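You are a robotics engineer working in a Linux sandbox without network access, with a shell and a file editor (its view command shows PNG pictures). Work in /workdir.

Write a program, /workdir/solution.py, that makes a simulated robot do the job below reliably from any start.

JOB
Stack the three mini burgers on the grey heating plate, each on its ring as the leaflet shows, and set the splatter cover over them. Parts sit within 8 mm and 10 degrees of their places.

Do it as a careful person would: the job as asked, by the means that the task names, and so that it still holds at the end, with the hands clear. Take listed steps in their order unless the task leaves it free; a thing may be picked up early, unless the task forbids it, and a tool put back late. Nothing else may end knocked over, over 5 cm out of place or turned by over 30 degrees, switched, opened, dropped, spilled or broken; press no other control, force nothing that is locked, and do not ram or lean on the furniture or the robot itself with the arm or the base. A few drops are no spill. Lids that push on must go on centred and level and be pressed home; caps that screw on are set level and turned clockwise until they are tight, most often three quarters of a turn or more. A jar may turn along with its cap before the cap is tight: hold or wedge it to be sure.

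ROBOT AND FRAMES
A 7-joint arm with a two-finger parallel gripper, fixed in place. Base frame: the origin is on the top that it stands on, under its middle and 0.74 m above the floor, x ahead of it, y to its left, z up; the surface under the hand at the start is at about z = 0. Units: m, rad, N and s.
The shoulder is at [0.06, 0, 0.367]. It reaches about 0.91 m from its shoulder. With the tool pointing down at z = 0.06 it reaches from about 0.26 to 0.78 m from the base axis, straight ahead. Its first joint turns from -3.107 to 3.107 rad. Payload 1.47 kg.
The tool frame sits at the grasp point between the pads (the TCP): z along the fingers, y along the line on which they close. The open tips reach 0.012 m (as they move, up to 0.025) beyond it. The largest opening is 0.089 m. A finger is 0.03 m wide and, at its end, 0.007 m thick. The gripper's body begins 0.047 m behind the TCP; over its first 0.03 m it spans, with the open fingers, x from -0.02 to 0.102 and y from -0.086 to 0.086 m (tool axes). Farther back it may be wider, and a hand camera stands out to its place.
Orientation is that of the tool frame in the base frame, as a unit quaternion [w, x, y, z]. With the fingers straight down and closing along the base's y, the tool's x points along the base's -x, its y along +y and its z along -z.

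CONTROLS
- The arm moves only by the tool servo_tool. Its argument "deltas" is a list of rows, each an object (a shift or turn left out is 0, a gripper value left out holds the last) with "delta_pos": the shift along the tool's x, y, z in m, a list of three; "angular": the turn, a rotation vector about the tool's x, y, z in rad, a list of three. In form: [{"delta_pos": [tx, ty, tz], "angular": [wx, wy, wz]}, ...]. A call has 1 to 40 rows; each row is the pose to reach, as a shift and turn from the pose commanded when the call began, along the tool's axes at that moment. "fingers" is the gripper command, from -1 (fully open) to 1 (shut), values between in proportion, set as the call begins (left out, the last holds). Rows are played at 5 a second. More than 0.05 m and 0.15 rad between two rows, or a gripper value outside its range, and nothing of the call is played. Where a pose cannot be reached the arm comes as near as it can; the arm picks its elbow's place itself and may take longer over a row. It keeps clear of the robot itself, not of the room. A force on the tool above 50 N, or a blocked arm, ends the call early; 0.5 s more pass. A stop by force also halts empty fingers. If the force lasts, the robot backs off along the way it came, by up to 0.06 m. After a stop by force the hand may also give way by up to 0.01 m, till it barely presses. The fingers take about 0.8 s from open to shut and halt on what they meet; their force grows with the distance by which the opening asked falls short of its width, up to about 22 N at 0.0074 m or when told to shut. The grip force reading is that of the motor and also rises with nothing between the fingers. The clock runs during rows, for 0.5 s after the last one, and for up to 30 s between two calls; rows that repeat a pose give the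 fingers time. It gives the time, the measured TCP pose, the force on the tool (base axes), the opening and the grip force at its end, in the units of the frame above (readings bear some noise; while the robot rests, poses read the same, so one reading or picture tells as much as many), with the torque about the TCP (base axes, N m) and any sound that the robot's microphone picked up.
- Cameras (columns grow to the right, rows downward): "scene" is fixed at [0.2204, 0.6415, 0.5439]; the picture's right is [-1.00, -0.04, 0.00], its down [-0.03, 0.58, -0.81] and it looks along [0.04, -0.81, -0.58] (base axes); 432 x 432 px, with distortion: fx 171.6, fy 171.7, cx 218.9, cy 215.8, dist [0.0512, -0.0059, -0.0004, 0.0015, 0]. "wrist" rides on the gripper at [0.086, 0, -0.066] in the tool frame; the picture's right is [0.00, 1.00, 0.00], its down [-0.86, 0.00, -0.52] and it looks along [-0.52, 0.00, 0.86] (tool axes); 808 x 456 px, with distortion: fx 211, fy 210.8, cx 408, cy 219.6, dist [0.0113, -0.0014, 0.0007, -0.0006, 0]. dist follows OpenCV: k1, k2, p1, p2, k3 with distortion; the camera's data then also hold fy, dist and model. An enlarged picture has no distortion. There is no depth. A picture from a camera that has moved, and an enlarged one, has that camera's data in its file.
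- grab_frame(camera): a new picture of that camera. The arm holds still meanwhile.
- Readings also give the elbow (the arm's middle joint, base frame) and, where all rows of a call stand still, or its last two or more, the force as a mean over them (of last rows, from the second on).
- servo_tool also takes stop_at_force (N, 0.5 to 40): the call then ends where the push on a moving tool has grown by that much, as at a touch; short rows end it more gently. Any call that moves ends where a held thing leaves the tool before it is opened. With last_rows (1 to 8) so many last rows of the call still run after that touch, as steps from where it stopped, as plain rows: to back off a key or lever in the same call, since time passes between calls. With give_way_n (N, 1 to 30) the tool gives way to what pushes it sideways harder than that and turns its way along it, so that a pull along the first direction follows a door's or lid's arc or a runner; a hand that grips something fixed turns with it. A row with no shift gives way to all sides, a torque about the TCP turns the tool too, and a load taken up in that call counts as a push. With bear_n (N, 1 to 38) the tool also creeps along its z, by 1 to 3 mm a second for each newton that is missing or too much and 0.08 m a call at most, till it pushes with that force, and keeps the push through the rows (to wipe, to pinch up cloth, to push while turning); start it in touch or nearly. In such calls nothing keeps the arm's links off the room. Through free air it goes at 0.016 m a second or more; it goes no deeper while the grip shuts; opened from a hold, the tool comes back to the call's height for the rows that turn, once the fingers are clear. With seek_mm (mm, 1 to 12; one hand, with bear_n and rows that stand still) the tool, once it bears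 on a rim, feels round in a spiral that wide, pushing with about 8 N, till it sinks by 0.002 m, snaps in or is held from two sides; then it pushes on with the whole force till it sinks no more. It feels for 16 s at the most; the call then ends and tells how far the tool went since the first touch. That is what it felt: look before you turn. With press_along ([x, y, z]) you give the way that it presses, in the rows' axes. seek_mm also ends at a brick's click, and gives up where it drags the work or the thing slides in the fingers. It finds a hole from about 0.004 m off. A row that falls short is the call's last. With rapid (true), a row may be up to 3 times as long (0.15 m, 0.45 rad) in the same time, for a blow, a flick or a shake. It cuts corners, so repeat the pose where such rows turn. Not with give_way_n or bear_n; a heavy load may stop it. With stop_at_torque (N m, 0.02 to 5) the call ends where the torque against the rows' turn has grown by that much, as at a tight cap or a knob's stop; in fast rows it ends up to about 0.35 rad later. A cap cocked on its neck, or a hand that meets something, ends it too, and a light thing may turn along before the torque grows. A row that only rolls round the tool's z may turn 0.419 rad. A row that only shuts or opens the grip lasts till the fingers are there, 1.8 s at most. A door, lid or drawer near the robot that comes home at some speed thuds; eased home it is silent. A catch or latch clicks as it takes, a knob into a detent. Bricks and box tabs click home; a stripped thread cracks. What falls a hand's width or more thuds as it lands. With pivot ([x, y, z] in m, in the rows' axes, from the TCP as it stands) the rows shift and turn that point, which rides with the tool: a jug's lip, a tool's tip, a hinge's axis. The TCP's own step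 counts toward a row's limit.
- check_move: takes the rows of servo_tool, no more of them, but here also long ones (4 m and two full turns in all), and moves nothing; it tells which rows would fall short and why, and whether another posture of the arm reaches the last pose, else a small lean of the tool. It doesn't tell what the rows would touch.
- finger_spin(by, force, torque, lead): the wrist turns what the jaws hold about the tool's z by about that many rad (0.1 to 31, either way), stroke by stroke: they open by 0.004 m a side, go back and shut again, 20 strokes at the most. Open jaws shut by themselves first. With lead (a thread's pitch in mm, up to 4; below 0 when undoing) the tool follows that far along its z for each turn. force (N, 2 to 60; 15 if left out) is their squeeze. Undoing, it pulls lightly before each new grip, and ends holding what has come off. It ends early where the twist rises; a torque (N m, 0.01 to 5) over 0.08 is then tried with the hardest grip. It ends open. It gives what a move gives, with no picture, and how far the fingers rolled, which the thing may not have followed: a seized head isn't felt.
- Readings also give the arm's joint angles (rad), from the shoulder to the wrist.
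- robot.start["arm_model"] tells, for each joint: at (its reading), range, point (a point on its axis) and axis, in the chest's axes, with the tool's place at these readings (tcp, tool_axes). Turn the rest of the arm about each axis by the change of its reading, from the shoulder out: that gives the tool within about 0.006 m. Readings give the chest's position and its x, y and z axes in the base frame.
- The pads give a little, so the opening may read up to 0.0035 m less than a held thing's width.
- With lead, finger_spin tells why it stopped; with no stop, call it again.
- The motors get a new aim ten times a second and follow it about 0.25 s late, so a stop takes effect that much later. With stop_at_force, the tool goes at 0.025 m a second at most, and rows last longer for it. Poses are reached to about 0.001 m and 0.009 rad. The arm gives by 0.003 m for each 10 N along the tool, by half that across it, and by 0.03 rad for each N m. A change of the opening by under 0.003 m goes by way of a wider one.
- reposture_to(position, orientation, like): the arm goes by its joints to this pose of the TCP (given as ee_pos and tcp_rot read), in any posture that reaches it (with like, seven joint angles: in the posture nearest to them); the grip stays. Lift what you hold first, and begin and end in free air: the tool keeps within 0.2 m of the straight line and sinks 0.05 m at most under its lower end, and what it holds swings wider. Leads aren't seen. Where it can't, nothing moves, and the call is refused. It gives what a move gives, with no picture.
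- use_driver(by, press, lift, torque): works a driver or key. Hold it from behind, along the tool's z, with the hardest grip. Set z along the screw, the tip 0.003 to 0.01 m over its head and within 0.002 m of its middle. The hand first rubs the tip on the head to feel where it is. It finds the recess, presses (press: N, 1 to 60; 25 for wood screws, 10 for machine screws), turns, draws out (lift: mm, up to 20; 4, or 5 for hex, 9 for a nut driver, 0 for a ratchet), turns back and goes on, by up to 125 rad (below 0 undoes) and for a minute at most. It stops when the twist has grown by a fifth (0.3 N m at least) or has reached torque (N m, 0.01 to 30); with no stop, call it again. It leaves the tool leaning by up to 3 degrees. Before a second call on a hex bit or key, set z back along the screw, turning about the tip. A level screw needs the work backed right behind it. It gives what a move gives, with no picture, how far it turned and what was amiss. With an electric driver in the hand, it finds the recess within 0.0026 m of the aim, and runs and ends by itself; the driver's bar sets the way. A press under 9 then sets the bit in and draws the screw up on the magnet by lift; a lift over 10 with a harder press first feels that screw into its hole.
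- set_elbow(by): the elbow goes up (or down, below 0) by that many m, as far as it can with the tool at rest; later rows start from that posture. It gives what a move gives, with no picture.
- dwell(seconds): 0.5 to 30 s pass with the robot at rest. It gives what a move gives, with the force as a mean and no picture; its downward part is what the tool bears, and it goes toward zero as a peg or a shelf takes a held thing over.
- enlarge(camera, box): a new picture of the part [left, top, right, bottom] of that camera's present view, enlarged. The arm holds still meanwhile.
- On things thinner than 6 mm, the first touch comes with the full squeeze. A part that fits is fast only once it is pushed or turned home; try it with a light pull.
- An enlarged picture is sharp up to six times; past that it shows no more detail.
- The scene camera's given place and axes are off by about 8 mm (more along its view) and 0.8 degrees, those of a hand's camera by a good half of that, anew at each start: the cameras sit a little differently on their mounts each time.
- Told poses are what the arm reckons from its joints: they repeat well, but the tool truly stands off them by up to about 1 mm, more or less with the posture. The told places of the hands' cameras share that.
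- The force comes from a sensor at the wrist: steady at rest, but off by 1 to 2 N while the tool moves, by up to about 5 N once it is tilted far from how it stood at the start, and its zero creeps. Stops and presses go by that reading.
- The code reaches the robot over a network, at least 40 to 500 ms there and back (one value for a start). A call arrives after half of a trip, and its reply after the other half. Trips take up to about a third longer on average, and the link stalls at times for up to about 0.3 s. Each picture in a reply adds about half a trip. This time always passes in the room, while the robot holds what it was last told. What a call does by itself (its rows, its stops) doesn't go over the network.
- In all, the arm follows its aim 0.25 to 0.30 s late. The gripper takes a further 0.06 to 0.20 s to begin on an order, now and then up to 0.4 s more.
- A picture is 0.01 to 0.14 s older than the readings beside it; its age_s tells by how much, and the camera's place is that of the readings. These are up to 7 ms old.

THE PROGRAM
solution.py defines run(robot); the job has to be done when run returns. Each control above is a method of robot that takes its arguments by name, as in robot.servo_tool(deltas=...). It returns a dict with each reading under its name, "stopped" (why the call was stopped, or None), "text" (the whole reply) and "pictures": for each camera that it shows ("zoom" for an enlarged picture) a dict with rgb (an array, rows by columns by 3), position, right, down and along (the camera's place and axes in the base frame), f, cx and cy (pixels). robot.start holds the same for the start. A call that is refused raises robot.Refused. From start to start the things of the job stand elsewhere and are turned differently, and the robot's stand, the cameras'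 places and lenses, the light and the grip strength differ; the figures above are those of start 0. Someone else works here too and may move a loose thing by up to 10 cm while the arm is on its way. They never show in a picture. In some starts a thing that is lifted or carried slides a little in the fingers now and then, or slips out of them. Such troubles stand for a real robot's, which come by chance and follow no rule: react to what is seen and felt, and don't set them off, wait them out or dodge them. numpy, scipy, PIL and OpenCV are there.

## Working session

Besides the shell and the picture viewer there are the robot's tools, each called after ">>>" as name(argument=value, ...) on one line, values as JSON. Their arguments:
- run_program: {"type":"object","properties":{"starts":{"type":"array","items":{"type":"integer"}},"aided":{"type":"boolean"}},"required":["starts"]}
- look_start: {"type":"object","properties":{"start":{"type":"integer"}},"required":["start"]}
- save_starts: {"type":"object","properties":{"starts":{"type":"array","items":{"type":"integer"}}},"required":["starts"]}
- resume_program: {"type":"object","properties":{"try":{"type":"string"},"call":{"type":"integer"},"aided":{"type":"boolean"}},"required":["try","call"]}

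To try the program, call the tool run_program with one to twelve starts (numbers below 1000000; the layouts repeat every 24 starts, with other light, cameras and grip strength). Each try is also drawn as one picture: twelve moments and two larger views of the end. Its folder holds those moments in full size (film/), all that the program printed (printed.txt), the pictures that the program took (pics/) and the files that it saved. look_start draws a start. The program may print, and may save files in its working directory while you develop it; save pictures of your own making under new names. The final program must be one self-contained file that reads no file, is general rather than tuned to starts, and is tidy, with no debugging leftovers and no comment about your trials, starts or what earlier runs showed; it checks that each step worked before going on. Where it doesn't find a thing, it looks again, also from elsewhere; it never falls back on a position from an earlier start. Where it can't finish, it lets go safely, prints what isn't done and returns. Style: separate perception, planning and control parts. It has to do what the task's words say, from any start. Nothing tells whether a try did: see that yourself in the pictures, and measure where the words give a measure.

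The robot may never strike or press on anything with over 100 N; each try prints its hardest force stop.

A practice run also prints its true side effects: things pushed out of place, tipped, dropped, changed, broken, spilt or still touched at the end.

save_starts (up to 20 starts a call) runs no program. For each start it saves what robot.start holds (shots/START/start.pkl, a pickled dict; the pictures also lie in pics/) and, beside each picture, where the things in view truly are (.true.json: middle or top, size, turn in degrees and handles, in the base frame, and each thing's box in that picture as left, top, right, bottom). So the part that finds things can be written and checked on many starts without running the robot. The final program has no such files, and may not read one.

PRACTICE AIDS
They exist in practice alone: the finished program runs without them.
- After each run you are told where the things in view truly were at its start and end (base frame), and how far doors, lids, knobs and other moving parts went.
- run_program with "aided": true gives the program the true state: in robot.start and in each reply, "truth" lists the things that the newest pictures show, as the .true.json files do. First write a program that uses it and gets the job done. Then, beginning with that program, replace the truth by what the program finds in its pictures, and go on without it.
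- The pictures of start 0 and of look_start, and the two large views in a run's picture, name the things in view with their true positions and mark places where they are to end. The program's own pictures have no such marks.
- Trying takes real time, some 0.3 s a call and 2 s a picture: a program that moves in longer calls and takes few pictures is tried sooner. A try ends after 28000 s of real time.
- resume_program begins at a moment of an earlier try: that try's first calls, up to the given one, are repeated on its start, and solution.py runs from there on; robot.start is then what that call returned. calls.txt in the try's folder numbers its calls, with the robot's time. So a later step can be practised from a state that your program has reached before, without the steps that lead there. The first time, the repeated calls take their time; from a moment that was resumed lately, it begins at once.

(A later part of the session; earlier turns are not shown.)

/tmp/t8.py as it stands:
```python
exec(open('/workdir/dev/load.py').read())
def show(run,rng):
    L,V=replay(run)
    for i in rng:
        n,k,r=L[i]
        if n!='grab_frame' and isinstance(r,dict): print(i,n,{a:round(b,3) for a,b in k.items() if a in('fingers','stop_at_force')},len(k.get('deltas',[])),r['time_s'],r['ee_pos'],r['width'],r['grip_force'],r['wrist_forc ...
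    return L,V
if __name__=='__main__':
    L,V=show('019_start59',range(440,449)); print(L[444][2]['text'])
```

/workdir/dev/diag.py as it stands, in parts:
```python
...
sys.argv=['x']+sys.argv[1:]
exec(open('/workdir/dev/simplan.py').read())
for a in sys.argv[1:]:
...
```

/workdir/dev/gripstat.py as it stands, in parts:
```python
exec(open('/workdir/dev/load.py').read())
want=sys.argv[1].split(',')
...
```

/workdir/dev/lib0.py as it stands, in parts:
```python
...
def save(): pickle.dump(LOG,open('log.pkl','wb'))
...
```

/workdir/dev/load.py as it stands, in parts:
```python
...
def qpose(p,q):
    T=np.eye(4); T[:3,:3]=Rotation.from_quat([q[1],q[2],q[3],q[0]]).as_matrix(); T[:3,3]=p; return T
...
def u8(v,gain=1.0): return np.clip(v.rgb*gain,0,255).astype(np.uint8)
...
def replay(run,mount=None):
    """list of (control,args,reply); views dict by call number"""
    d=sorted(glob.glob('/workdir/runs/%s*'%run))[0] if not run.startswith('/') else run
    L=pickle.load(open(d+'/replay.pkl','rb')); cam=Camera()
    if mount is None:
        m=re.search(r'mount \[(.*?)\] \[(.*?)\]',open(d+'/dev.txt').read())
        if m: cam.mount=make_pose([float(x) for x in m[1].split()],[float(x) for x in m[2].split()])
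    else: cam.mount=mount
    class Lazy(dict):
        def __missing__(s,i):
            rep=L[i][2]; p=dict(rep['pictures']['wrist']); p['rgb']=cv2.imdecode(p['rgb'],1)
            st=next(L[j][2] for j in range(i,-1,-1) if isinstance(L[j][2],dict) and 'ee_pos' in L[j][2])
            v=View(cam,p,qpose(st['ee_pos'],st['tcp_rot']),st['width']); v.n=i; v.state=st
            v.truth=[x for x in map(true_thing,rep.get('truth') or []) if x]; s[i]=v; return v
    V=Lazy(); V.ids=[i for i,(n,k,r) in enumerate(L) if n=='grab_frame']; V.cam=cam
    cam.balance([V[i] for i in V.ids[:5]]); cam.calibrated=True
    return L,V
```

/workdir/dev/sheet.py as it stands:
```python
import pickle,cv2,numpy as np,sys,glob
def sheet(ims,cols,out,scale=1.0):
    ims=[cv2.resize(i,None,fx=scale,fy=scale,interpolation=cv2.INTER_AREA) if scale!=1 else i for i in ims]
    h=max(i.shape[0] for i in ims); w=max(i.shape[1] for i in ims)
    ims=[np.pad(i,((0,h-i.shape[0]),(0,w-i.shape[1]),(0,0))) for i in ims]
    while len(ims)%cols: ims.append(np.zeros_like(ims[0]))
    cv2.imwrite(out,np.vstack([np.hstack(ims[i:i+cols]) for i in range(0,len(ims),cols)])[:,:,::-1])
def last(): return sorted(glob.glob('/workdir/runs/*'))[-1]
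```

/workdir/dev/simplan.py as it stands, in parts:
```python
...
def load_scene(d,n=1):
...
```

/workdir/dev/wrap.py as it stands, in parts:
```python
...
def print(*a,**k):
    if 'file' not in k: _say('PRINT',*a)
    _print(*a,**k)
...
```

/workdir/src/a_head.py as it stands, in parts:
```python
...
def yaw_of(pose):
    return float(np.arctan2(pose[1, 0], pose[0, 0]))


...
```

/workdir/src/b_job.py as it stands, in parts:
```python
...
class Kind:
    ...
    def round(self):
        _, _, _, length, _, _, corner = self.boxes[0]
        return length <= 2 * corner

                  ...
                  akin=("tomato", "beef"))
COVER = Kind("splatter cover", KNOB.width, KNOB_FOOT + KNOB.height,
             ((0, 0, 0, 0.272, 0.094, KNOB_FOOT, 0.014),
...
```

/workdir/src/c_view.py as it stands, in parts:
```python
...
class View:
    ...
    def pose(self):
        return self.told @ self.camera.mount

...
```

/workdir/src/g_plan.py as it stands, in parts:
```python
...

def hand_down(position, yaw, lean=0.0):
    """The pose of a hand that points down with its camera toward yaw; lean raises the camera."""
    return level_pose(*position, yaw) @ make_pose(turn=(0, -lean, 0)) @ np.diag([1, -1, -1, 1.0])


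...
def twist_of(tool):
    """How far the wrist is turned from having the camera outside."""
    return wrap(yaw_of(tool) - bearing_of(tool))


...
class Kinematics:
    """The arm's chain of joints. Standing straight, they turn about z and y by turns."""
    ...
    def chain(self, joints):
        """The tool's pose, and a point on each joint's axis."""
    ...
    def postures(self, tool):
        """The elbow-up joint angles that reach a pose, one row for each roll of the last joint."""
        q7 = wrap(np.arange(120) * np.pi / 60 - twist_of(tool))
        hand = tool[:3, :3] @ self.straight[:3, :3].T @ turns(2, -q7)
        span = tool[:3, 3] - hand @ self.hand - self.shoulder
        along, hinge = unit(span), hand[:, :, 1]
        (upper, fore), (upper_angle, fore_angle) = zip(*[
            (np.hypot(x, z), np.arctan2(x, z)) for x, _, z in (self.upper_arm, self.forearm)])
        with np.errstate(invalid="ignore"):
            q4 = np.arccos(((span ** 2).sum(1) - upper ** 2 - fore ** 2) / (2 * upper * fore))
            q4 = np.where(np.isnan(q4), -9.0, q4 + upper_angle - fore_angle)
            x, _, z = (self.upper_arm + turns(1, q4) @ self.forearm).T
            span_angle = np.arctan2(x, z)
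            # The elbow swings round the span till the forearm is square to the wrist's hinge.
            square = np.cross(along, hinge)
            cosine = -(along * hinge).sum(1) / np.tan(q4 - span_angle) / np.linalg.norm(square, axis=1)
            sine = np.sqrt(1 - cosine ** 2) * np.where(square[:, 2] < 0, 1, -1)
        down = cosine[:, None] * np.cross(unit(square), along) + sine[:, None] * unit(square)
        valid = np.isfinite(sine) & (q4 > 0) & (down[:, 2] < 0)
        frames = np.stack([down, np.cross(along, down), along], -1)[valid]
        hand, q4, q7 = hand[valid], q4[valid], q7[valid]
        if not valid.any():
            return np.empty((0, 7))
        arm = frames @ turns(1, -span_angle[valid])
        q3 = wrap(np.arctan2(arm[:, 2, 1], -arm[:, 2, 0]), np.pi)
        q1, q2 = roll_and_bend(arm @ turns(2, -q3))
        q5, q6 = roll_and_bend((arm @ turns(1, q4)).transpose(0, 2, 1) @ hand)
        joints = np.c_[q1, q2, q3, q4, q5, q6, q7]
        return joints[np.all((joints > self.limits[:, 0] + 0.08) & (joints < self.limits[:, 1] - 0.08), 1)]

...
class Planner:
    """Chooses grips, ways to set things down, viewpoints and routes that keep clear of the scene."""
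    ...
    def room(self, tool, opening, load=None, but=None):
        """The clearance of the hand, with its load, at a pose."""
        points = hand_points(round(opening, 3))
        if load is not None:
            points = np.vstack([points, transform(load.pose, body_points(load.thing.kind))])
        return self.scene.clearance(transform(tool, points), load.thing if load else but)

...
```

```bash
cd /workdir && awk '$1>120 && $1<175' runs/019_start60/dev.txt | grep -v -E "adopted" | cut -c1-170; cat > /tmp/t9.py <<'EOF'
exec(open('/tmp/t8.py').read().split("if __name__")[0])
L,V=replay('019_start60')
K=Kinematics(L[0][2])
for i in range(106,114):
    n,k,r=L[i]
    if n!='grab_frame' and isinstance(r,dict): print(i,n,np.round(k.get('position',[]),3),np.round(k.get('like',[]),2),'->',r['ee_pos'],np.round(r['joint angles'],2),r['time_s'],r['stopped'])
print(L[110][2]['text'][:300])
EOF
python /tmp/t9.py
```

```text
 123.5 REFUSED reposture_to it found no way there; nothing moved
 127.2 REFUSED reposture_to it found no way there; nothing moved
 128.1 REFUSED reposture_to it found no way there; nothing moved
 131.3 #91 held [-0.1 -0.2 25.9] w 0.0464 g 3.7 at [ 0.2931 -0.2122  0.0635] tilt 1 ERR [-0.9 -0.2 -0.5] true tilt 1 sup 0.81 sight 0.41
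 131.3 place False heating plate [2.9 0.3] turn 0.005 sup 0.72 sight 0.75
 134.4 #93 STOP servo_tool stopped in row 7: the force on the tool changed by as much as was asked; the commanded pose now lies on the row's line, as far along as the too
 134.4 short 0.0055
 135.6 let go twist 0.44 [-0.72  0.35 -0.01  2.75  0.    0.04 -0.44] [0.3, -0.4, 0.1]
 136.8 #96 find bun base 1 True at [ 0.2938 -0.209   0.0139] tilt 0 ERR [-0.2  1.  -0.1] true tilt 0 sup 0.72 sight 1.00
 136.8 MOVE bun base [ 0.324  0.305 -0.   ] -> [ 0.2897 -0.2976  0.006 ]
 141.5 #100 find bun base 1 True at [0.3241 0.3048 0.0078] tilt 0 ERR [-0.9 -0.2 -0.2] true tilt 0 sup 1.00 sight 1.00
 144.0 #103 find bun base 1 True at [0.3245 0.305  0.0076] tilt 0 ERR [-0.5 -0.  -0.4] true tilt 0 sup 1.00 sight 1.00
 144.0 #103 find bun base 2 True at [0.3242 0.3049 0.0075] tilt 0 ERR [-0.8 -0.1 -0.5] true tilt 0 sup 1.00 sight 1.00
 144.0 grip twist -0.07 lean 0.00 in hand [ 0.  -0.  24.2]
 150.3 squeeze 0.0444 0.0473 4.2
 155.8 #110 STOP reposture_to the force on the tool passed its limit at 50 N (the readings are from after the stop); the commanded pose is now the measured one None [0.4,
 159.4 #113 held [-0.5 -0.2 25.9] w 0.0473 g 4.2 at [ 0.2896 -0.2966  0.0632] tilt 2 ERR [-0.4  1.4 -0.8] true tilt 1 sup 0.88 sight 0.41
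 159.4 place False heating plate [1.1 1.3] turn 0.003 sup 0.60 sight 0.59
 164.3 let go twist -0.17 [-0.92  0.46  0.01  2.51  0.02  0.21  0.14] [0.2, -0.5, -0.4]
 165.7 #118 find bun base 1 True at [ 0.2904 -0.2985  0.0137] tilt 0 ERR [ 0.4  0.5 -0.3] true tilt 0 sup 0.98 sight 1.00
 165.7 MOVE chicken fillet [ 0.164 -0.238 -0.   ] -> [ 0.2897 -0.2976  0.022 ]
 168.1 #120 find chicken fillet 1 True at [ 0.1637 -0.2392  0.0074] tilt 0 ERR [-0.3  0.8 -0.6] true tilt 0 sup 0.97 sight 1.00
 170.9 #123 find chicken fillet 1 True at [ 0.1639 -0.2394  0.0074] tilt 0 ERR [-0.1  0.6 -0.6] true tilt 0 sup 0.98 sight 1.00
 170.9 #123 find chicken fillet 2 True at [ 0.1638 -0.2392  0.0073] tilt 0 ERR [-0.2  0.8 -0.7] true tilt 0 sup 0.98 sight 1.00
 170.9 grip twist 0.12 lean 0.00 in hand [-0.   0.  24.2]
106 servo_tool [] [] -> [0.3246, 0.3051, 0.0248] [ 0.83  0.52  0.02  2.45 -0.04  0.16  0.11] 150.3 None
107 servo_tool [] [] -> [0.323, 0.305, 0.0725] [ 0.83  0.35  0.02  2.49 -0.04  0.29  0.11] 151.4 None
108 reposture_to [0.324 0.305 0.13 ] [ 0.89  0.17 -0.03  2.5   0.    0.46  0.07] -> [0.3235, 0.3045, 0.1302] [ 0.82  0.17  0.04  2.5  -0.02  0.46  0.09] 152.7 None
109 reposture_to [ 0.36  -0.008  0.13 ] [-0.03 -0.1  -0.    2.85 -0.    0.39  0.12] -> [0.3598, -0.0087, 0.1301] [-0.   -0.11 -0.03  2.86 -0.01  0.39  0.13] 154.7 None
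110 reposture_to [ 0.29  -0.298  0.13 ] [-0.95  0.1   0.03  2.6  -0.    0.43  0.17] -> [0.3671, -0.0407, 0.1313] [-0.06 -0.08 -0.08  2.83 -0.02  0.39  0.14] 155.8 the force on the tool passed its limit at 50 N (the readings are from after the stop); the commanded pose is now the measured one
111 reposture_to [ 0.29  -0.298  0.13 ] [-0.95  0.1   0.03  2.6  -0.    0.43  0.17] -> [0.2897, -0.2975, 0.1303] [-0.92  0.1   0.    2.6   0.01  0.44  0.16] 158.4 None
112 reposture_to [ 0.29  -0.298  0.081] [-0.93  0.27  0.01  2.59 -0.    0.27  0.17] -> [0.2898, -0.2974, 0.0811] [-0.91  0.27  0.    2.59  0.01  0.28  0.16] 159.4 None
time_s: 155.8
ee_pos: [0.3671, -0.0407, 0.1313]
tcp_rot: [0.0, 0.992, -0.129, 0.004]
wrist_force: [0.4, 0.0, -0.3]
torque: [0.0, 0.05, 0.01]
width: 0.0467
grip_force: 4.3
joint angles: [-0.058, -0.082, -0.079, 2.826, -0.016, 0.391, 0.136]
elbow: [0.088, -0.0062, 0.6629]
chest position: [-0.0, 0.0001
```

```bash
cd /workdir && cat > /tmp/t10.py <<'EOF'
exec(open('/workdir/dev/simplan.py').read())
L,V=replay('019_start60')
last=None
for i in V.ids:
    for t in L[i][2]['truth']:
        if t['name']=='splatter cover' and (t['centre'],t['yaw'])!=last: last=(t['centre'],t['yaw']); print(i,last,t['tilt'])
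for n in (1,2,3):
    sc=load_scene('/workdir/runs/019_start60',n); print(n,sc.cover.pose[:2,3],np.degrees(yaw_of(sc.cover.pose)),sc.leaflet.pose[:2,3])
from PIL import Image
ids=[V.ids[2],96,100,113]
Image.fromarray(np.vstack([np.hstack([u8(V[i],1.2) for i in ids[:2]]),np.hstack([u8(V[i],1.2) for i in ids[2:]])])).save('/tmp/a.png')
EOF
python /tmp/t10.py;  awk '$1>460' runs/019_start60/dev.txt | grep -v -E "adopted" | cut -c1-150 | head -20
```

```text
10 ([0.445, -0.202, 0.051], -92.0) 0
91 ([0.367, -0.205, 0.063], -96.0) 67
96 ([0.371, -0.203, 0.058], -92.0) 77
113 ([0.385, -0.248, 0.055], -91.0) 80
118 ([0.386, -0.248, 0.055], -91.0) 80
186 ([0.388, -0.248, 0.055], -92.0) 80
188 ([0.399, -0.248, 0.047], -89.0) 90
272 ([0.399, -0.23, 0.047], -91.0) 90
1 [ 0.4445 -0.2016] 88.0 [ 0.5423 -0.2598]
2 [ 0.3593 -0.2329] 2.0 [ 0.5422 -0.2594]
3 [ 0.3598 -0.2334] 11.999999999999998 [ 0.5423 -0.2598]
 460.5 #328 held [ 0.3 -0.  25.8] w 0.0456 g 4.4 at [ 0.2897 -0.2982  0.1147] tilt 1 ERR [-0.3  0.8 -0.3] true tilt 0 sup 1.00 sight 0.34
 460.5 place False cheddar square [-0.6  0.6] turn 0.007 sup 0.97 sight 0.61
 465.1 let go twist 0.10 [-0.88  0.28 -0.02  2.59  0.02  0.26 -0.11] [0.4, 0.0, -0.3]
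 466.3 #333 find bun top 1 True at [ 0.2913 -0.2982  0.0651] tilt 0 ERR [ 1.3 -0.2  0.1] true tilt 0 sup 0.73 sight 1.00
 470.6 #337 find splatter cover 1 False at [ 0.4445 -0.2016  0.051 ] tilt 0 ERR [45.5 28.4  4. ] true tilt 90 yawerr -1.0 sups [0.0]
 470.6 #337 approach raised sups []
 470.6 PRINT Trouble: the splatter cover is not where it was.
 498.0 SURVEY 0 plate at [ 0.2932 -0.2119  0.0065] tilt 0 ERR [-0.8  0.1 -0.5] true tilt 0 yawerr 0.5 mount [0.     0.0048 0.0022] [-0.0047  0.0039 -0
 505.3 PRINT Trouble: a burger has been disturbed.
 533.2 SURVEY 1 plate at [ 0.2937 -0.2121  0.0065] tilt 0 ERR [-0.3 -0.1 -0.5] true tilt 0 yawerr 0.6 mount [0.     0.0048 0.0022] [-0.0047  0.0039 -0
 533.2 #381 next_move raised sups []
 533.2 PRINT Trouble: no part for the next step can be found or gripped.
 590.5 SURVEY 1 plate at [ 0.2935 -0.212   0.0065] tilt 0 ERR [-0.5 -0.  -0.5] true tilt 0 yawerr 0.5 mount [0.     0.0048 0.0022] [-0.0047  0.0039 -0
 590.5 #402 next_move raised sups []
 590.5 PRINT Trouble: no part for the next step can be found or gripped.
 649.0 SURVEY 1 plate at [ 0.2934 -0.2121  0.0065] tilt 0 ERR [-0.6 -0.1 -0.5] true tilt 0 yawerr 0.5 mount [0.     0.0048 0.0022] [-0.0047  0.0039 -0
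 649.0 #423 next_move raised sups []
 649.0 PRINT Trouble: no part for the next step can be found or gripped.
 706.1 SURVEY 1 plate at [ 0.2932 -0.2122  0.0065] tilt 0 ERR [-0.8 -0.2 -0.5] true tilt 0 yawerr 0.5 mount [0.     0.0048 0.0022] [-0.0047  0.0039 -0
 706.1 #444 next_move raised sups []
```

View /tmp/a.png

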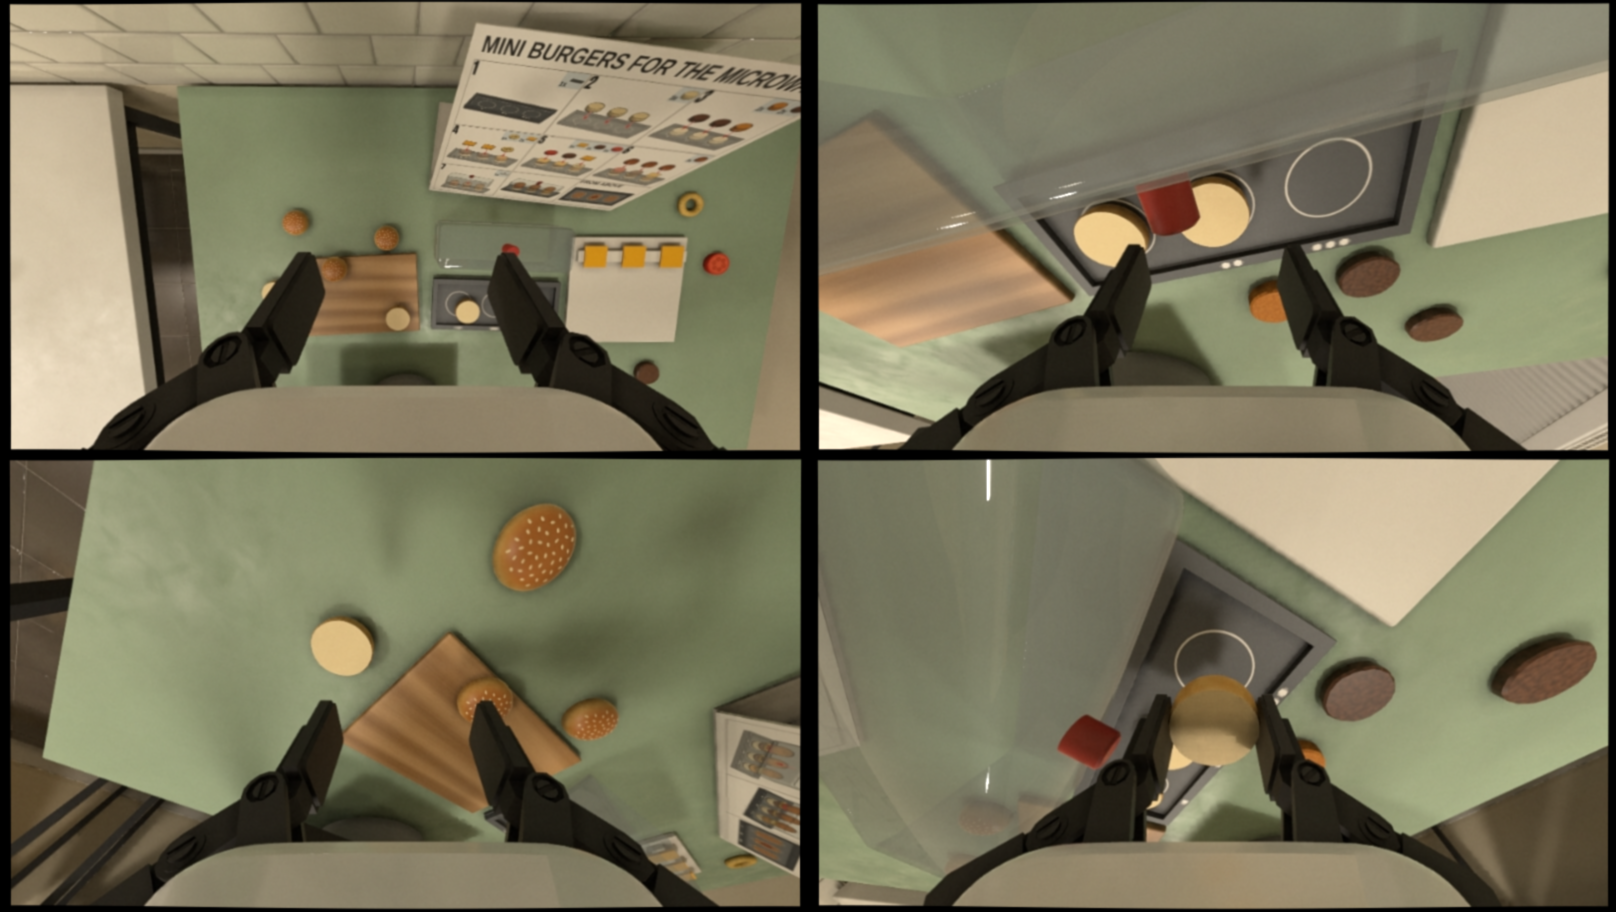

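```bash
cd /workdir && cat > /tmp/t9.py <<'EOF'
exec(open('/workdir/dev/simplan.py').read())
L,V=replay('019_start60')
K=Kinematics(L[0][2]); sc=load_scene('/workdir/runs/019_start60',1); P=Planner(K,sc)
for i in range(74,92):
    n,k,r=L[i]
    if n=='grab_frame': print(i,'look',[(t['centre'],t['tilt']) for t in r['truth'] if t['name']=='splatter cover']); continue
    if isinstance(r,str): print(i,n,np.round(k.get('position',[]),3),np.round(k.get('like',[]),2),r); continue
    T=qpose(r['ee_pos'],r['tcp_rot'])
    print(i,n,len(k.get('deltas',[])),np.round(k.get('position',[]),3),np.round(k.get('like',[]),2),'->',r['ee_pos'],'tw %.2f z'%twist_of(T),T[:3,2].round(2),np.round(r['joint angles'],2),r['time_s'],r['stopped'],r.get('sound'),'room %.3f'%P.room(T,r['width']))
EOF
python /tmp/t9.py; ls runs/019_start60/film | head -20
```

```text
74 reposture_to [ 0.293 -0.212  0.13 ] [-0.77 -0.06  0.04  2.81  0.    0.39 -0.44] it found no way there; nothing moved
75 servo_tool 2 [] [] -> [0.4431, -0.0759, 0.15] tw 0.03 z [ 0.39 -0.17 -0.91] [ 0.65  0.2  -1.01  2.52 -2.11 -0.15  2.01] 116.3 None None room 0.041
76 servo_tool 2 [] [] -> [0.4481, -0.1096, 0.1508] tw 0.09 z [ 0.37 -0.22 -0.9 ] [ 0.65  0.27 -1.08  2.47 -2.08 -0.18  1.99] 117.3 None None room 0.040
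77 servo_tool 2 [] [] -> [0.4358, -0.1506, 0.1507] tw 0.15 z [ 0.3  -0.27 -0.91] [ 0.68  0.41 -1.22  2.41 -2.1  -0.3   2.01] 118.3 None None room 0.031
78 servo_tool 2 [] [] -> [0.4092, -0.1834, 0.1482] tw 0.22 z [ 0.2  -0.28 -0.94] [ 0.62  0.54 -1.27  2.36 -2.14 -0.45  2.04] 119.4 None None room 0.028
79 servo_tool 2 [] [] -> [0.3723, -0.208, 0.1431] tw 0.30 z [ 0.1  -0.23 -0.97] [ 0.49  0.6  -1.25  2.32 -2.22 -0.56  2.02] 120.6 None None room 0.035
80 servo_tool 2 [] [] -> [0.3317, -0.2173, 0.1366] tw 0.38 z [ 0.03 -0.14 -0.99] [ 0.35  0.61 -1.22  2.32 -2.25 -0.65  1.93] 121.7 None None room 0.048
81 servo_tool 2 [] [] -> [0.2928, -0.2124, 0.1297] tw 0.44 z [ 0.01 -0.01 -1.  ] [ 0.17  0.59 -1.17  2.36 -2.25 -0.72  1.78] 123.5 None None room 0.081
82 reposture_to [ 0.293 -0.212  0.081] [-0.72  0.15 -0.01  2.8   0.    0.18 -0.44] it found no way there; nothing moved
83 servo_tool 3 [] [] -> [0.3532, -0.2161, 0.1079] tw 0.36 z [ 0.21 -0.05 -0.98] [-0.05  0.48 -0.89  2.41 -1.96 -0.53  1.48] 124.8 None None room 0.015
84 servo_tool 2 [] [] -> [0.3869, -0.234, 0.1032] tw 0.35 z [ 0.31 -0.15 -0.94] [-0.22  0.4  -0.69  2.54 -1.44 -0.38  0.96] 126.2 None None room -0.003
85 servo_tool 1 [] [] -> [0.3913, -0.2562, 0.1041] tw 0.36 z [ 0.28 -0.22 -0.93] [-0.17  0.41 -0.72  2.52 -1.34 -0.32  0.91] 127.2 None None room -0.004
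86 reposture_to [ 0.293 -0.212  0.081] [-0.72  0.15 -0.01  2.8   0.    0.18 -0.44] it found no way there; nothing moved
87 servo_tool 1 [] [] -> [0.3854, -0.2647, 0.1042] tw 0.37 z [ 0.25 -0.25 -0.94] [-0.27  0.38 -0.62  2.5  -1.43 -0.23  0.98] 128.1 None None room -0.004
88 reposture_to [ 0.293 -0.212  0.081] [-0.72  0.15 -0.01  2.8   0.    0.18 -0.44] it found no way there; nothing moved
89 servo_tool 1 [] [] -> [0.3829, -0.2716, 0.1033] tw 0.38 z [ 0.2  -0.27 -0.94] [-0.45  0.32 -0.42  2.54 -1.25 -0.1   0.78] 129.1 None None room -0.004
90 reposture_to 0 [ 0.293 -0.212  0.081] [-0.72  0.15 -0.01  2.8   0.    0.18 -0.44] -> [0.2931, -0.2122, 0.0814] tw 0.44 z [ 0.01 -0.01 -1.  ] [-0.72  0.15 -0.02  2.8  -0.    0.18 -0.44] 131.3 None None room 0.037
91 look [([0.367, -0.205, 0.063], 67)]
00_0s.png
01_26s.png
02_72s.png
03_97s.png
04_124s.png
05_177s.png
06_220s.png
07_306s.png
08_381s.png
09_472s.png
10_737s.png
11_796s.png
```

```bash
cd /workdir && cat > dev/refused.py <<'EOF'
exec(open('/workdir/dev/load.py').read())
ok=[];bad=[]
for d in sorted(sum((glob.glob('/workdir/runs/%s*'%a) for a in sys.argv[1:]),[])):
    L=pickle.load(open(d+'/replay.pkl','rb')); K=Kinematics(L[0][2]); prev=None
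    for i,(n,k,r) in enumerate(L):
        if n=='reposture_to':
            a,b=np.array(prev['joint angles']),np.array(k['like'])
            P=np.array([K.chain(q)[0][:3,3] for q in np.linspace(a,b,15)])
            sink=min(P[0,2],P[-1,2])-P[:,2].min(); u=(P[-1]-P[0]); u/=np.linalg.norm(u)+1e-9
            dev=np.linalg.norm(np.cross(P-P[0],u),axis=1).max()
            row=(d[-7:].replace('start',''),i,a,b,sink,dev)
            if isinstance(r,str): bad.append(row)
            elif not r['stopped']: ok.append(row+(np.array(r['joint angles']),r['time_s']-prev['time_s']))
        if isinstance(r,dict) and 'ee_pos' in r: prev=r
np.set_printoptions(precision=1)
print(len(ok),len(bad))
for r in bad: print(r[0],r[1],r[2],r[3],'sink %.3f dev %.3f'%r[4:6])
print('ok with big wrist change')
big=[r for r in ok if abs(r[2][4]-r[3][4])>1.3]
print(len(big))
for r in big[::max(1,len(big)//25)]: print(r[0],r[1],r[2],r[3],'sink %.3f dev %.3f'%r[4:6],'miss %.2f dt %.1f'%(np.abs(r[6]-r[3]).max(),r[7]))
miss=np.array([np.abs(r[6]-r[3]).max() for r in ok]); print('miss pct',np.percentile(miss,[50,90,99,100]).round(2).tolist())
for r in sorted(ok,key=lambda r:-np.abs(r[6]-r[3]).max())[:8]: print(r[0],r[1],r[2],r[3],r[6])
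EOF
python dev/refused.py 018 019 2>&1 | cut -c1-150
```

```text
1574 56
_1 151 [-0.8  0.   0.   2.5  0.   0.6  0.6] [ 0.1  0.1  0.1  2.7  2.3 -0.6 -0.6] sink 0.001 dev 0.145
_1 158 [-0.6 -0.6  0.5  3.1 -0.3  0.5  1.7] [ 0.3  0.3  0.   2.8  1.9 -0.5 -0.1] sink 0.000 dev 0.138
17 49 [-0.7  0.3 -0.1  2.6 -2.9 -0.7  2.2] [-0.5 -0.1 -0.   2.9 -0.   0.4 -0.2] sink 0.010 dev 0.104
17 58 [ 0.3  0.4 -1.   2.4 -2.5 -0.6  2.2] [-0.6  0.1 -0.1  2.5  0.   0.8 -0. ] sink 0.009 dev 0.152
17 66 [ 0.1  1.  -1.1  2.  -2.3 -1.2  2.3] [-0.7  0.2 -0.   2.5  0.   0.7 -0. ] sink 0.012 dev 0.187
17 261 [ 0.3 -0.3 -0.   2.9 -0.1  0.6 -0.2] [-0.5  0.   1.   3.  -0.1  0.3 -0. ] sink 0.000 dev 0.015
17 266 [ 0.4  0.   0.1  3.  -0.   0.3 -0. ] [-0.5  0.   1.   3.  -0.1  0.3 -0. ] sink 0.000 dev 0.000
17 352 [-0.9  0.2 -0.1  2.2 -2.  -0.8  1. ] [-0.6 -0.2 -0.   2.4 -0.   0.9  0.8] sink 0.000 dev 0.170
17 358 [ 0.4  1.  -1.6  1.9 -2.2 -1.4  3.1] [-0.3  0.5 -0.6  2.  -1.3  0.1  2.9] sink 0.007 dev 0.045
_7 117 [ 0.2  0.3 -0.   2.8  1.  -0.3 -0.4] [ 0.7 -0.1 -0.   3.  -0.   0.2 -0. ] sink 0.000 dev 0.048
49 255 [-0.7 -0.   0.1  2.9  0.7 -0.   0.1] [ 0.   0.1 -0.1  3.   1.4 -0.4 -0.2] sink 0.001 dev 0.009
50 32 [0.1 0.  0.2 2.9 0.  0.3 0.2] [-0.3  0.3 -0.   2.6 -3.  -0.4 -2.9] sink 0.001 dev 0.061
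50 94 [-0.5  0.1  0.3  2.6  1.5  0.  -1.9] [-1.3  0.1  0.8  2.6  2.9 -0.4 -3. ] sink 0.003 dev 0.064
50 99 [-1.  -0.5  0.5  3.1  0.5  0.5 -0.4] [-0.7  0.3  0.2  2.6  2.9 -0.3 -3. ] sink 0.000 dev 0.094
50 107 [ 0.   0.  -0.4  3.   1.3 -0.1 -1.1] [-0.7  0.3  0.2  2.6  2.9 -0.3 -3. ] sink 0.000 dev 0.037
50 185 [-1.1  0.4  0.   2.2 -0.   0.6  0. ] [-1.7 -0.1  1.4  2.8 -2.9 -0.4  2.7] sink 0.000 dev 0.214
50 232 [-0.8  0.5 -0.   2.  -0.   0.7  0.7] [ 0.1  0.1 -0.8  2.6 -3.  -0.4  2.3] sink 0.002 dev 0.087
50 260 [-0.8  0.7 -0.   1.7  0.   0.8  0.6] [-1.7 -0.1  1.4  2.7 -2.9 -0.4  2.7] sink 0.000 dev 0.236
50 440 [ 0.6  0.1  0.3  2.8 -0.   0.4  0.2] [-0.4  0.1 -0.   2.6 -2.9 -0.5 -2.7] sink 0.000 dev 0.143
50 506 [-0.4 -0.1 -0.1  2.5 -0.   0.8 -0.5] [-0.8 -0.3  0.   2.7 -3.  -0.7  2.2] sink 0.000 dev 0.087
51 69 [ 0.6 -0.1 -0.1  2.9 -0.   0.4  0. ] [-0.3  0.1  0.6  2.6  3.  -0.4 -2.9] sink 0.002 dev 0.132
51 99 [ 0.7 -0.1 -0.1  2.9 -0.   0.4 -0.2] [ 0.6  0.1 -0.8  2.6 -3.  -0.4  2.6] sink 0.003 dev 0.087
51 108 [ 0.5 -0.6 -0.9  3.1 -0.9  0.6  0.2] [ 0.   0.2 -0.2  2.6 -3.  -0.3  2.6] sink 0.000 dev 0.106
51 153 [-0.2  0.2  0.   2.5  0.   0.5  0.6] [-0.9  0.1  0.8  2.6  3.  -0.4 -2.7] sink 0.003 dev 0.054
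51 163 [-0.4 -0.5  0.5  3.1  0.5  0.5 -0.1] [-0.4  0.2  0.3  2.6  3.  -0.3 -2.7] sink 0.000 dev 0.101
51 210 [-0.1  0.1 -0.4  2.6 -1.5  0.   1.4] [ 0.7  0.1 -0.9  2.6 -2.9 -0.4  2.8] sink 0.003 dev 0.065
51 215 [ 0.3 -0.5 -0.7  3.1 -0.6  0.5  0.3] [ 0.3  0.2 -0.5  2.6 -2.9 -0.4  2.8] sink 0.000 dev 0.104
51 281 [-0.4  0.2 -0.   2.5 -0.   0.5  0.4] [ 0.5  0.1 -0.7  2.6 -3.  -0.4  2.9] sink 0.003 dev 0.121
52 31 [ 0.1  0.3 -0.4  2.6 -2.8 -0.3  2.5] [ 0.7  0.3 -0.   2.6  0.   0.3  0.2] sink 0.000 dev 0.089
52 73 [ 0.1 -0.1 -0.   2.9 -0.   0.4 -0.1] [-0.7  0.1  0.5  2.6  3.  -0.5 -3. ] sink 0.002 dev 0.138
57 116 [-1.2  0.1 -0.3  2.6 -3.  -0.5 -2.9] [-0.5 -0.2  0.   2.9  0.   0.6 -0. ] sink 0.002 dev 0.140
58 211 [-1.   1.1 -0.   1.2 -0.4  0.5  0.8] [-0.6  0.4  0.   2.4  1.8 -0.4 -0.9] sink 0.000 dev 0.123
58 255 [-1.1 -0.1 -0.   2.9 -0.   0.4  0.3] [-0.4  0.3  0.1  2.9  0.9 -0.7  0.1] sink 0.015 dev 0.017
58 281 [-1.5 -0.1  1.4  2.8 -2.8 -0.4  2.7] [-0.6 -0.1 -0.   2.9 -0.   0.3  0.1] sink 0.000 dev 0.138
59 159 [-0.9  0.1  0.1  2.9 -0.1  0.1  0. ] [-0.3  0.1  0.2  2.8  1.4 -0.1 -1.4] sink 0.000 dev 0.031
59 164 [-0.3  0.1 -0.1  3.   0.2 -0.2 -0.4] [ 0.4  0.2  0.3  2.7  2.9 -0.3 -2.8] sink 0.001 dev 0.029
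59 365 [ 0.3 -0.1  0.   2.9  0.   0.4 -0.5] [ 0.5  0.  -0.2  2.7 -2.7 -0.4  1.2] sink 0.000 dev 0.103
59 402 [ 0.9 -0.1 -0.1  2.9 -0.   0.4 -0.1] [ 0.   0.1  0.7  2.7  2.9 -0.4 -2.8] sink 0.002 dev 0.116
60 68 [ 0.9  0.1 -0.9  2.7 -2.9 -0.4  3. ] [ 0.1  0.  -0.4  2.7 -1.5 -0.   1.3] sink 0.003 dev 0.062
60 74 [ 0.8  0.2 -1.2  2.5 -2.2 -0.2  2.1] [-0.8 -0.1  0.   2.8  0.   0.4 -0.4] sink 0.000 dev 0.073
60 82 [ 0.2  0.6 -1.2  2.4 -2.3 -0.7  1.8] [-0.7  0.1 -0.   2.8  0.   0.2 -0.4] sink 0.000 dev 0.106
60 86 [-0.2  0.4 -0.7  2.5 -1.3 -0.3  0.9] [-0.7  0.1 -0.   2.8  0.   0.2 -0.4] sink 0.000 dev 0.022
60 88 [-0.3  0.4 -0.6  2.5 -1.4 -0.2  1. ] [-0.7  0.1 -0.   2.8  0.   0.2 -0.4] sink 0.000 dev 0.015
67 68 [ 1.1  0.1 -0.8  2.6 -2.9 -0.4  2.7] [ 0.3 -0.  -0.4  2.8 -1.5 -0.   1.3] sink 0.002 dev 0.061
67 73 [ 1.1  0.1 -1.1  2.5 -2.4 -0.2  2.4] [-0.5 -0.2 -0.   2.9 -0.   0.4 -0. ] sink 0.000 dev 0.073
67 81 [ 0.5  0.5 -1.3  2.5 -2.3 -0.6  2.2] [-0.   0.3 -0.6  2.7 -1.2 -0.2  1.1] sink 0.000 dev 0.020
67 85 [ 0.1  0.3 -0.8  2.7 -1.3 -0.3  1.2] [-0.6  0.1  0.   2.9 -0.   0.1 -0. ] sink 0.000 dev 0.019
68 103 [ 0.7  0.2 -0.6  2.7 -2.7 -0.3  2.5] [ 0.9  0.1 -0.   2.7  0.   0.3  0.1] sink 0.002 dev 0.059
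68 129 [ 0.4  0.1 -1.2  2.7 -2.9 -0.4  2.9] [ 1.   0.2 -0.   2.5  0.   0.5  0.2] sink 0.003 dev 0.230
68 138 [ 1.7  0.8 -1.   1.9 -2.2 -0.9  2.6] [ 1.   0.3 -0.   2.5  0.   0.4  0.2] sink 0.000 dev 0.144
71 67 [0.9 0.6 0.  1.7 0.  0.8 0.1] [ 1.8 -0.1 -1.3  2.8  2.9 -0.4 -2.9] sink 0.000 dev 0.199
71 76 [ 0.9 -0.7 -1.   3.1 -1.1  0.7  0.6] [ 0.3  0.2  0.2  2.7  2.9 -0.2 -2.9] sink 0.000 dev 0.100
71 105 [ 0.1  0.1 -0.1  2.9 -1.4 -0.1  1.4] [ 0.7  0.1 -0.4  2.8 -2.9 -0.3  2.9] sink 0.002 dev 0.045
71 187 [-0.4  0.3 -0.1  2.4  0.1  0.3 -0.3] [ 0.1 -0.2  0.2  2.9 -3.  -0.3  2.9] sink 0.000 dev 0.169
71 236 [-0.   0.3  0.   2.5  1.6  0.   1.6] [ 0.7  0.1 -0.1  2.7  2.9 -0.5  2.5] sink 0.006 dev 0.018
71 335 [ 0.8  0.2 -0.   2.5  0.   0.5 -0.7] [-0.  -0.1  0.   2.8 -2.7 -0.4  1.3] sink 0.000 dev 0.094
ok with big wrist change
56
_0 23 [-0.9 -0.1 -0.   2.7  0.   0.6 -1.6] [-0.3  0.  -0.1  2.7 -1.5  0.2  0.4] sink 0.000 dev 0.033 miss 0.26 dt 14.4
17 26 [ 0.3 -0.6  0.   3.   0.   0.7  0.8] [-0.   0.3  0.2  2.7  2.9 -0.2 -2.3] sink 0.000 dev 0.116 miss 0.27 dt 4.3
17 42 [-0.9 -0.1  0.1  2.9  0.1  0.9 -0.9] [-0.7  0.5 -0.   2.6 -2.9 -0.5  2.2] sink 0.013 dev 0.155 miss 0.07 dt 4.5
17 342 [-0.7 -0.5 -0.   2.9 -0.   0.4  0. ] [-1.   0.5 -0.   2.  -2.1 -0.7  1.1] sink 0.000 dev 0.114 miss 0.06 dt 9.6
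49 266 [-0.1  0.1 -0.   2.9  1.4 -0.4 -0.3] [-0.5 -0.1  0.   2.9 -0.   0.4  0.1] sink 0.007 dev 0.033 miss 0.09 dt 2.4
50 93 [ 0.2  0.1 -0.   2.6 -0.   0.4 -0.9] [-0.6  0.1  0.4  2.6  1.5 -0.  -1.9] sink 0.000 dev 0.045 miss 0.11 dt 2.4
50 249 [ 0.1  0.1 -0.7  2.6 -3.  -0.5  2.3] [-0.5  0.4 -0.4  2.2 -1.5  0.1  1.4] sink 0.003 dev 0.064 miss 0.01 dt 2.5
50 276 [ 0.6  0.1 -0.9  2.7 -2.9 -0.3  2.6] [-0.3  0.  -0.7  2.8 -1.5  0.1  1.3] sink 0.003 dev 0.070 miss 0.09 dt 6.6
50 455 [-0.5  0.1  0.1  2.7 -3.  -0.5 -2.7] [ 0.  -0.1  0.   2.9  0.   0.4  0.3] sink 0.001 dev 0.037 miss 0.02 dt 8.3
51 86 [-0.4  0.2  0.8  2.6  2.9 -0.5 -2.7] [ 0.2  0.2  0.4  2.5  1.4 -0.  -1.4] sink 0.004 dev 0.058 miss 0.01 dt 2.7
51 123 [ 0.6  0.1 -0.8  2.6 -3.  -0.5  2.6] [-0.3 -0.1 -0.4  2.8 -1.3  0.   0.8] sink 0.002 dev 0.078 miss 0.05 dt 3.0
51 177 [-0.9  0.3  1.   2.7  2.5 -0.4 -2.1] [-1.8 -0.1 -0.   2.9 -0.   0.4 -0.2] sink 0.003 dev 0.167 miss 0.03 dt 4.6
51 230 [ 0.7  0.1 -1.   2.7 -2.9 -0.4  2.8] [-0.1  0.1 -0.4  2.6 -1.4  0.1  1.8] sink 0.003 dev 0.066 miss 0.07 dt 2.8
52 27 [-0.5  0.   0.4  3.1  0.1  0.  -0.3] [-0.1  0.3 -0.2  2.6 -2.9 -0.2  2.7] sink 0.000 dev 0.109 miss 0.18 dt 5.3
52 92 [-0.8  0.2  0.6  2.5  2.9 -0.5 -2.9] [-0.2  0.2  0.3  2.5  1.4 -0.  -1.5] sink 0.003 dev 0.066 miss 0.03 dt 2.7
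56 39 [-1.5  0.1 -0.   2.8  0.   0.4  0.1] [-0.8  0.2 -0.1  2.7 -1.5  0.   1.3] sink 0.000 dev 0.047 miss 0.08 dt 5.2
56 57 [-0.   0.3 -0.5  2.4 -2.9 -0.6  2.4] [ 0.4 -0.7  0.   3.1  0.   0.7 -0.4] sink 0.000 dev 0.198 miss 0.01 dt 4.1
56 66 [ 0.8  0.4  0.1  2.6  2.6 -0.1 -2.5] [ 1.  -0.6  0.   3.   0.   0.7  0.4] sink 0.000 dev 0.107 miss 0.01 dt 5.6
58 267 [-0.3  0.3 -0.   2.9  0.9 -0.7  0.1] [ 0.4  0.2 -0.7  2.8 -1.  -0.5  1.3] sink 0.000 dev 0.079 miss 0.05 dt 3.0
59 178 [ 2.7  0.6 -1.7  3.   1.3  0.6 -0.7] [ 1.9 -0.1 -1.2  2.6  2.9 -0.6 -2.8] sink 0.000 dev 0.092 miss 0.03 dt 5.4
59 418 [ 0.1  0.   0.6  2.7  3.  -0.3 -2.5] [ 0.7  0.3  0.3  2.4  1.5  0.2 -1.1] sink 0.000 dev 0.071 miss 0.01 dt 5.3
60 56 [-1.1 -0.2 -0.1  3.  -0.1  0.4 -0. ] [-0.3 -0.1 -0.4  2.8 -1.5 -0.   1.3] sink 0.000 dev 0.052 miss 0.05 dt 2.4
67 43 [-1.2  0.2 -0.1  2.5 -2.3 -0.3  1.7] [-0.7 -0.   0.1  2.9  1.1  0.  -1.2] sink 0.000 dev 0.124 miss 0.08 dt 5.4
67 61 [ 0.1 -0.6  0.   3.   0.   0.7 -0.5] [ 0.4  0.3 -0.1  2.6 -3.  -0.3  2.7] sink 0.000 dev 0.129 miss 0.13 dt 4.6
68 94 [ 0.9  0.  -0.2  2.9  0.   0.3  0.1] [ 0.1  0.2 -0.2  2.7 -2.9 -0.3  2.6] sink 0.000 dev 0.065 miss 0.23 dt 6.6
71 104 [-0.4  0.   0.1  3.  -0.   0.1  0. ] [ 0.2  0.1 -0.1  2.9 -1.5 -0.1  1.5] sink 0.000 dev 0.034 miss 0.06 dt 3.2
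71 235 [-0.8  0.4  0.1  2.2  0.1  0.6  0.8] [-0.   0.3  0.   2.5  1.5  0.   1.6] sink 0.000 dev 0.042 miss 0.02 dt 2.8
71 248 [-0.2  0.1  0.1  2.7  1.5 -0.   1.3] [-0.9  0.   0.   2.7 -0.   0.4 -0.1] sink 0.000 dev 0.037 miss 0.10 dt 2.5
miss pct [0.02, 0.08, 0.36, 0.82]
59 59 [ 0.9  0.  -0.6  2.8 -0.   0.6 -0.1] [ 2.   0.  -1.1  2.7 -0.   0.8 -0.1] [ 1.2  0.  -0.3  2.7 -0.   0.8 -0.1]
71 128 [-0.4 -0.   0.4  2.9  0.   0.6 -0. ] [ 0.7  0.   0.   2.8 -0.1  0.6 -0.1] [-0.   0.   0.8  2.8 -0.1  0.6 -0.1]
68 171 [ 0.1  0.  -0.1  2.7  0.   0.4 -0.5] [-0.8 -0.   0.   2.7  0.   0.4 -0.3] [-0.3 -0.  -0.5  2.7 -0.   0.4 -0.2]
_0 34 [ 0.3  0.2 -0.5  2.7 -2.8 -0.3  2.6] [-0.4  0.3 -0.2  2.5 -3.  -0.3  3. ] [-0.1  0.3 -0.6  2.6 -2.6 -0.3  2.5]
_0 41 [-0.   0.4 -0.6  2.5 -2.5 -0.4  2.5] [-0.1  0.2 -0.4  2.5 -3.  -0.5  3. ] [ 0.3  0.3 -0.9  2.5 -2.7 -0.5  2.7]
57 57 [ 0.1  0.  -0.   3.  -0.   0.1 -0.1] [-0.6  0.   0.1  3.  -0.   0.1 -0. ] [-0.1  0.  -0.3  3.   0.   0.1 -0. ]
_0 233 [-0.3 -0.1  0.2  2.8 -0.8  0.8  2.7] [ 0.2 -0.  -0.3  2.8 -0.8  0.8  2.7] [-0.3 -0.   0.2  2.8 -0.8  0.8  2.7]
71 136 [-0.6  0.   0.2  2.8 -0.1  0.5 -0.2] [-1.6  0.  -0.   2.7 -0.   0.4 -0.3] [-1.1  0.  -0.4  2.7  0.   0.4 -0.3]
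```

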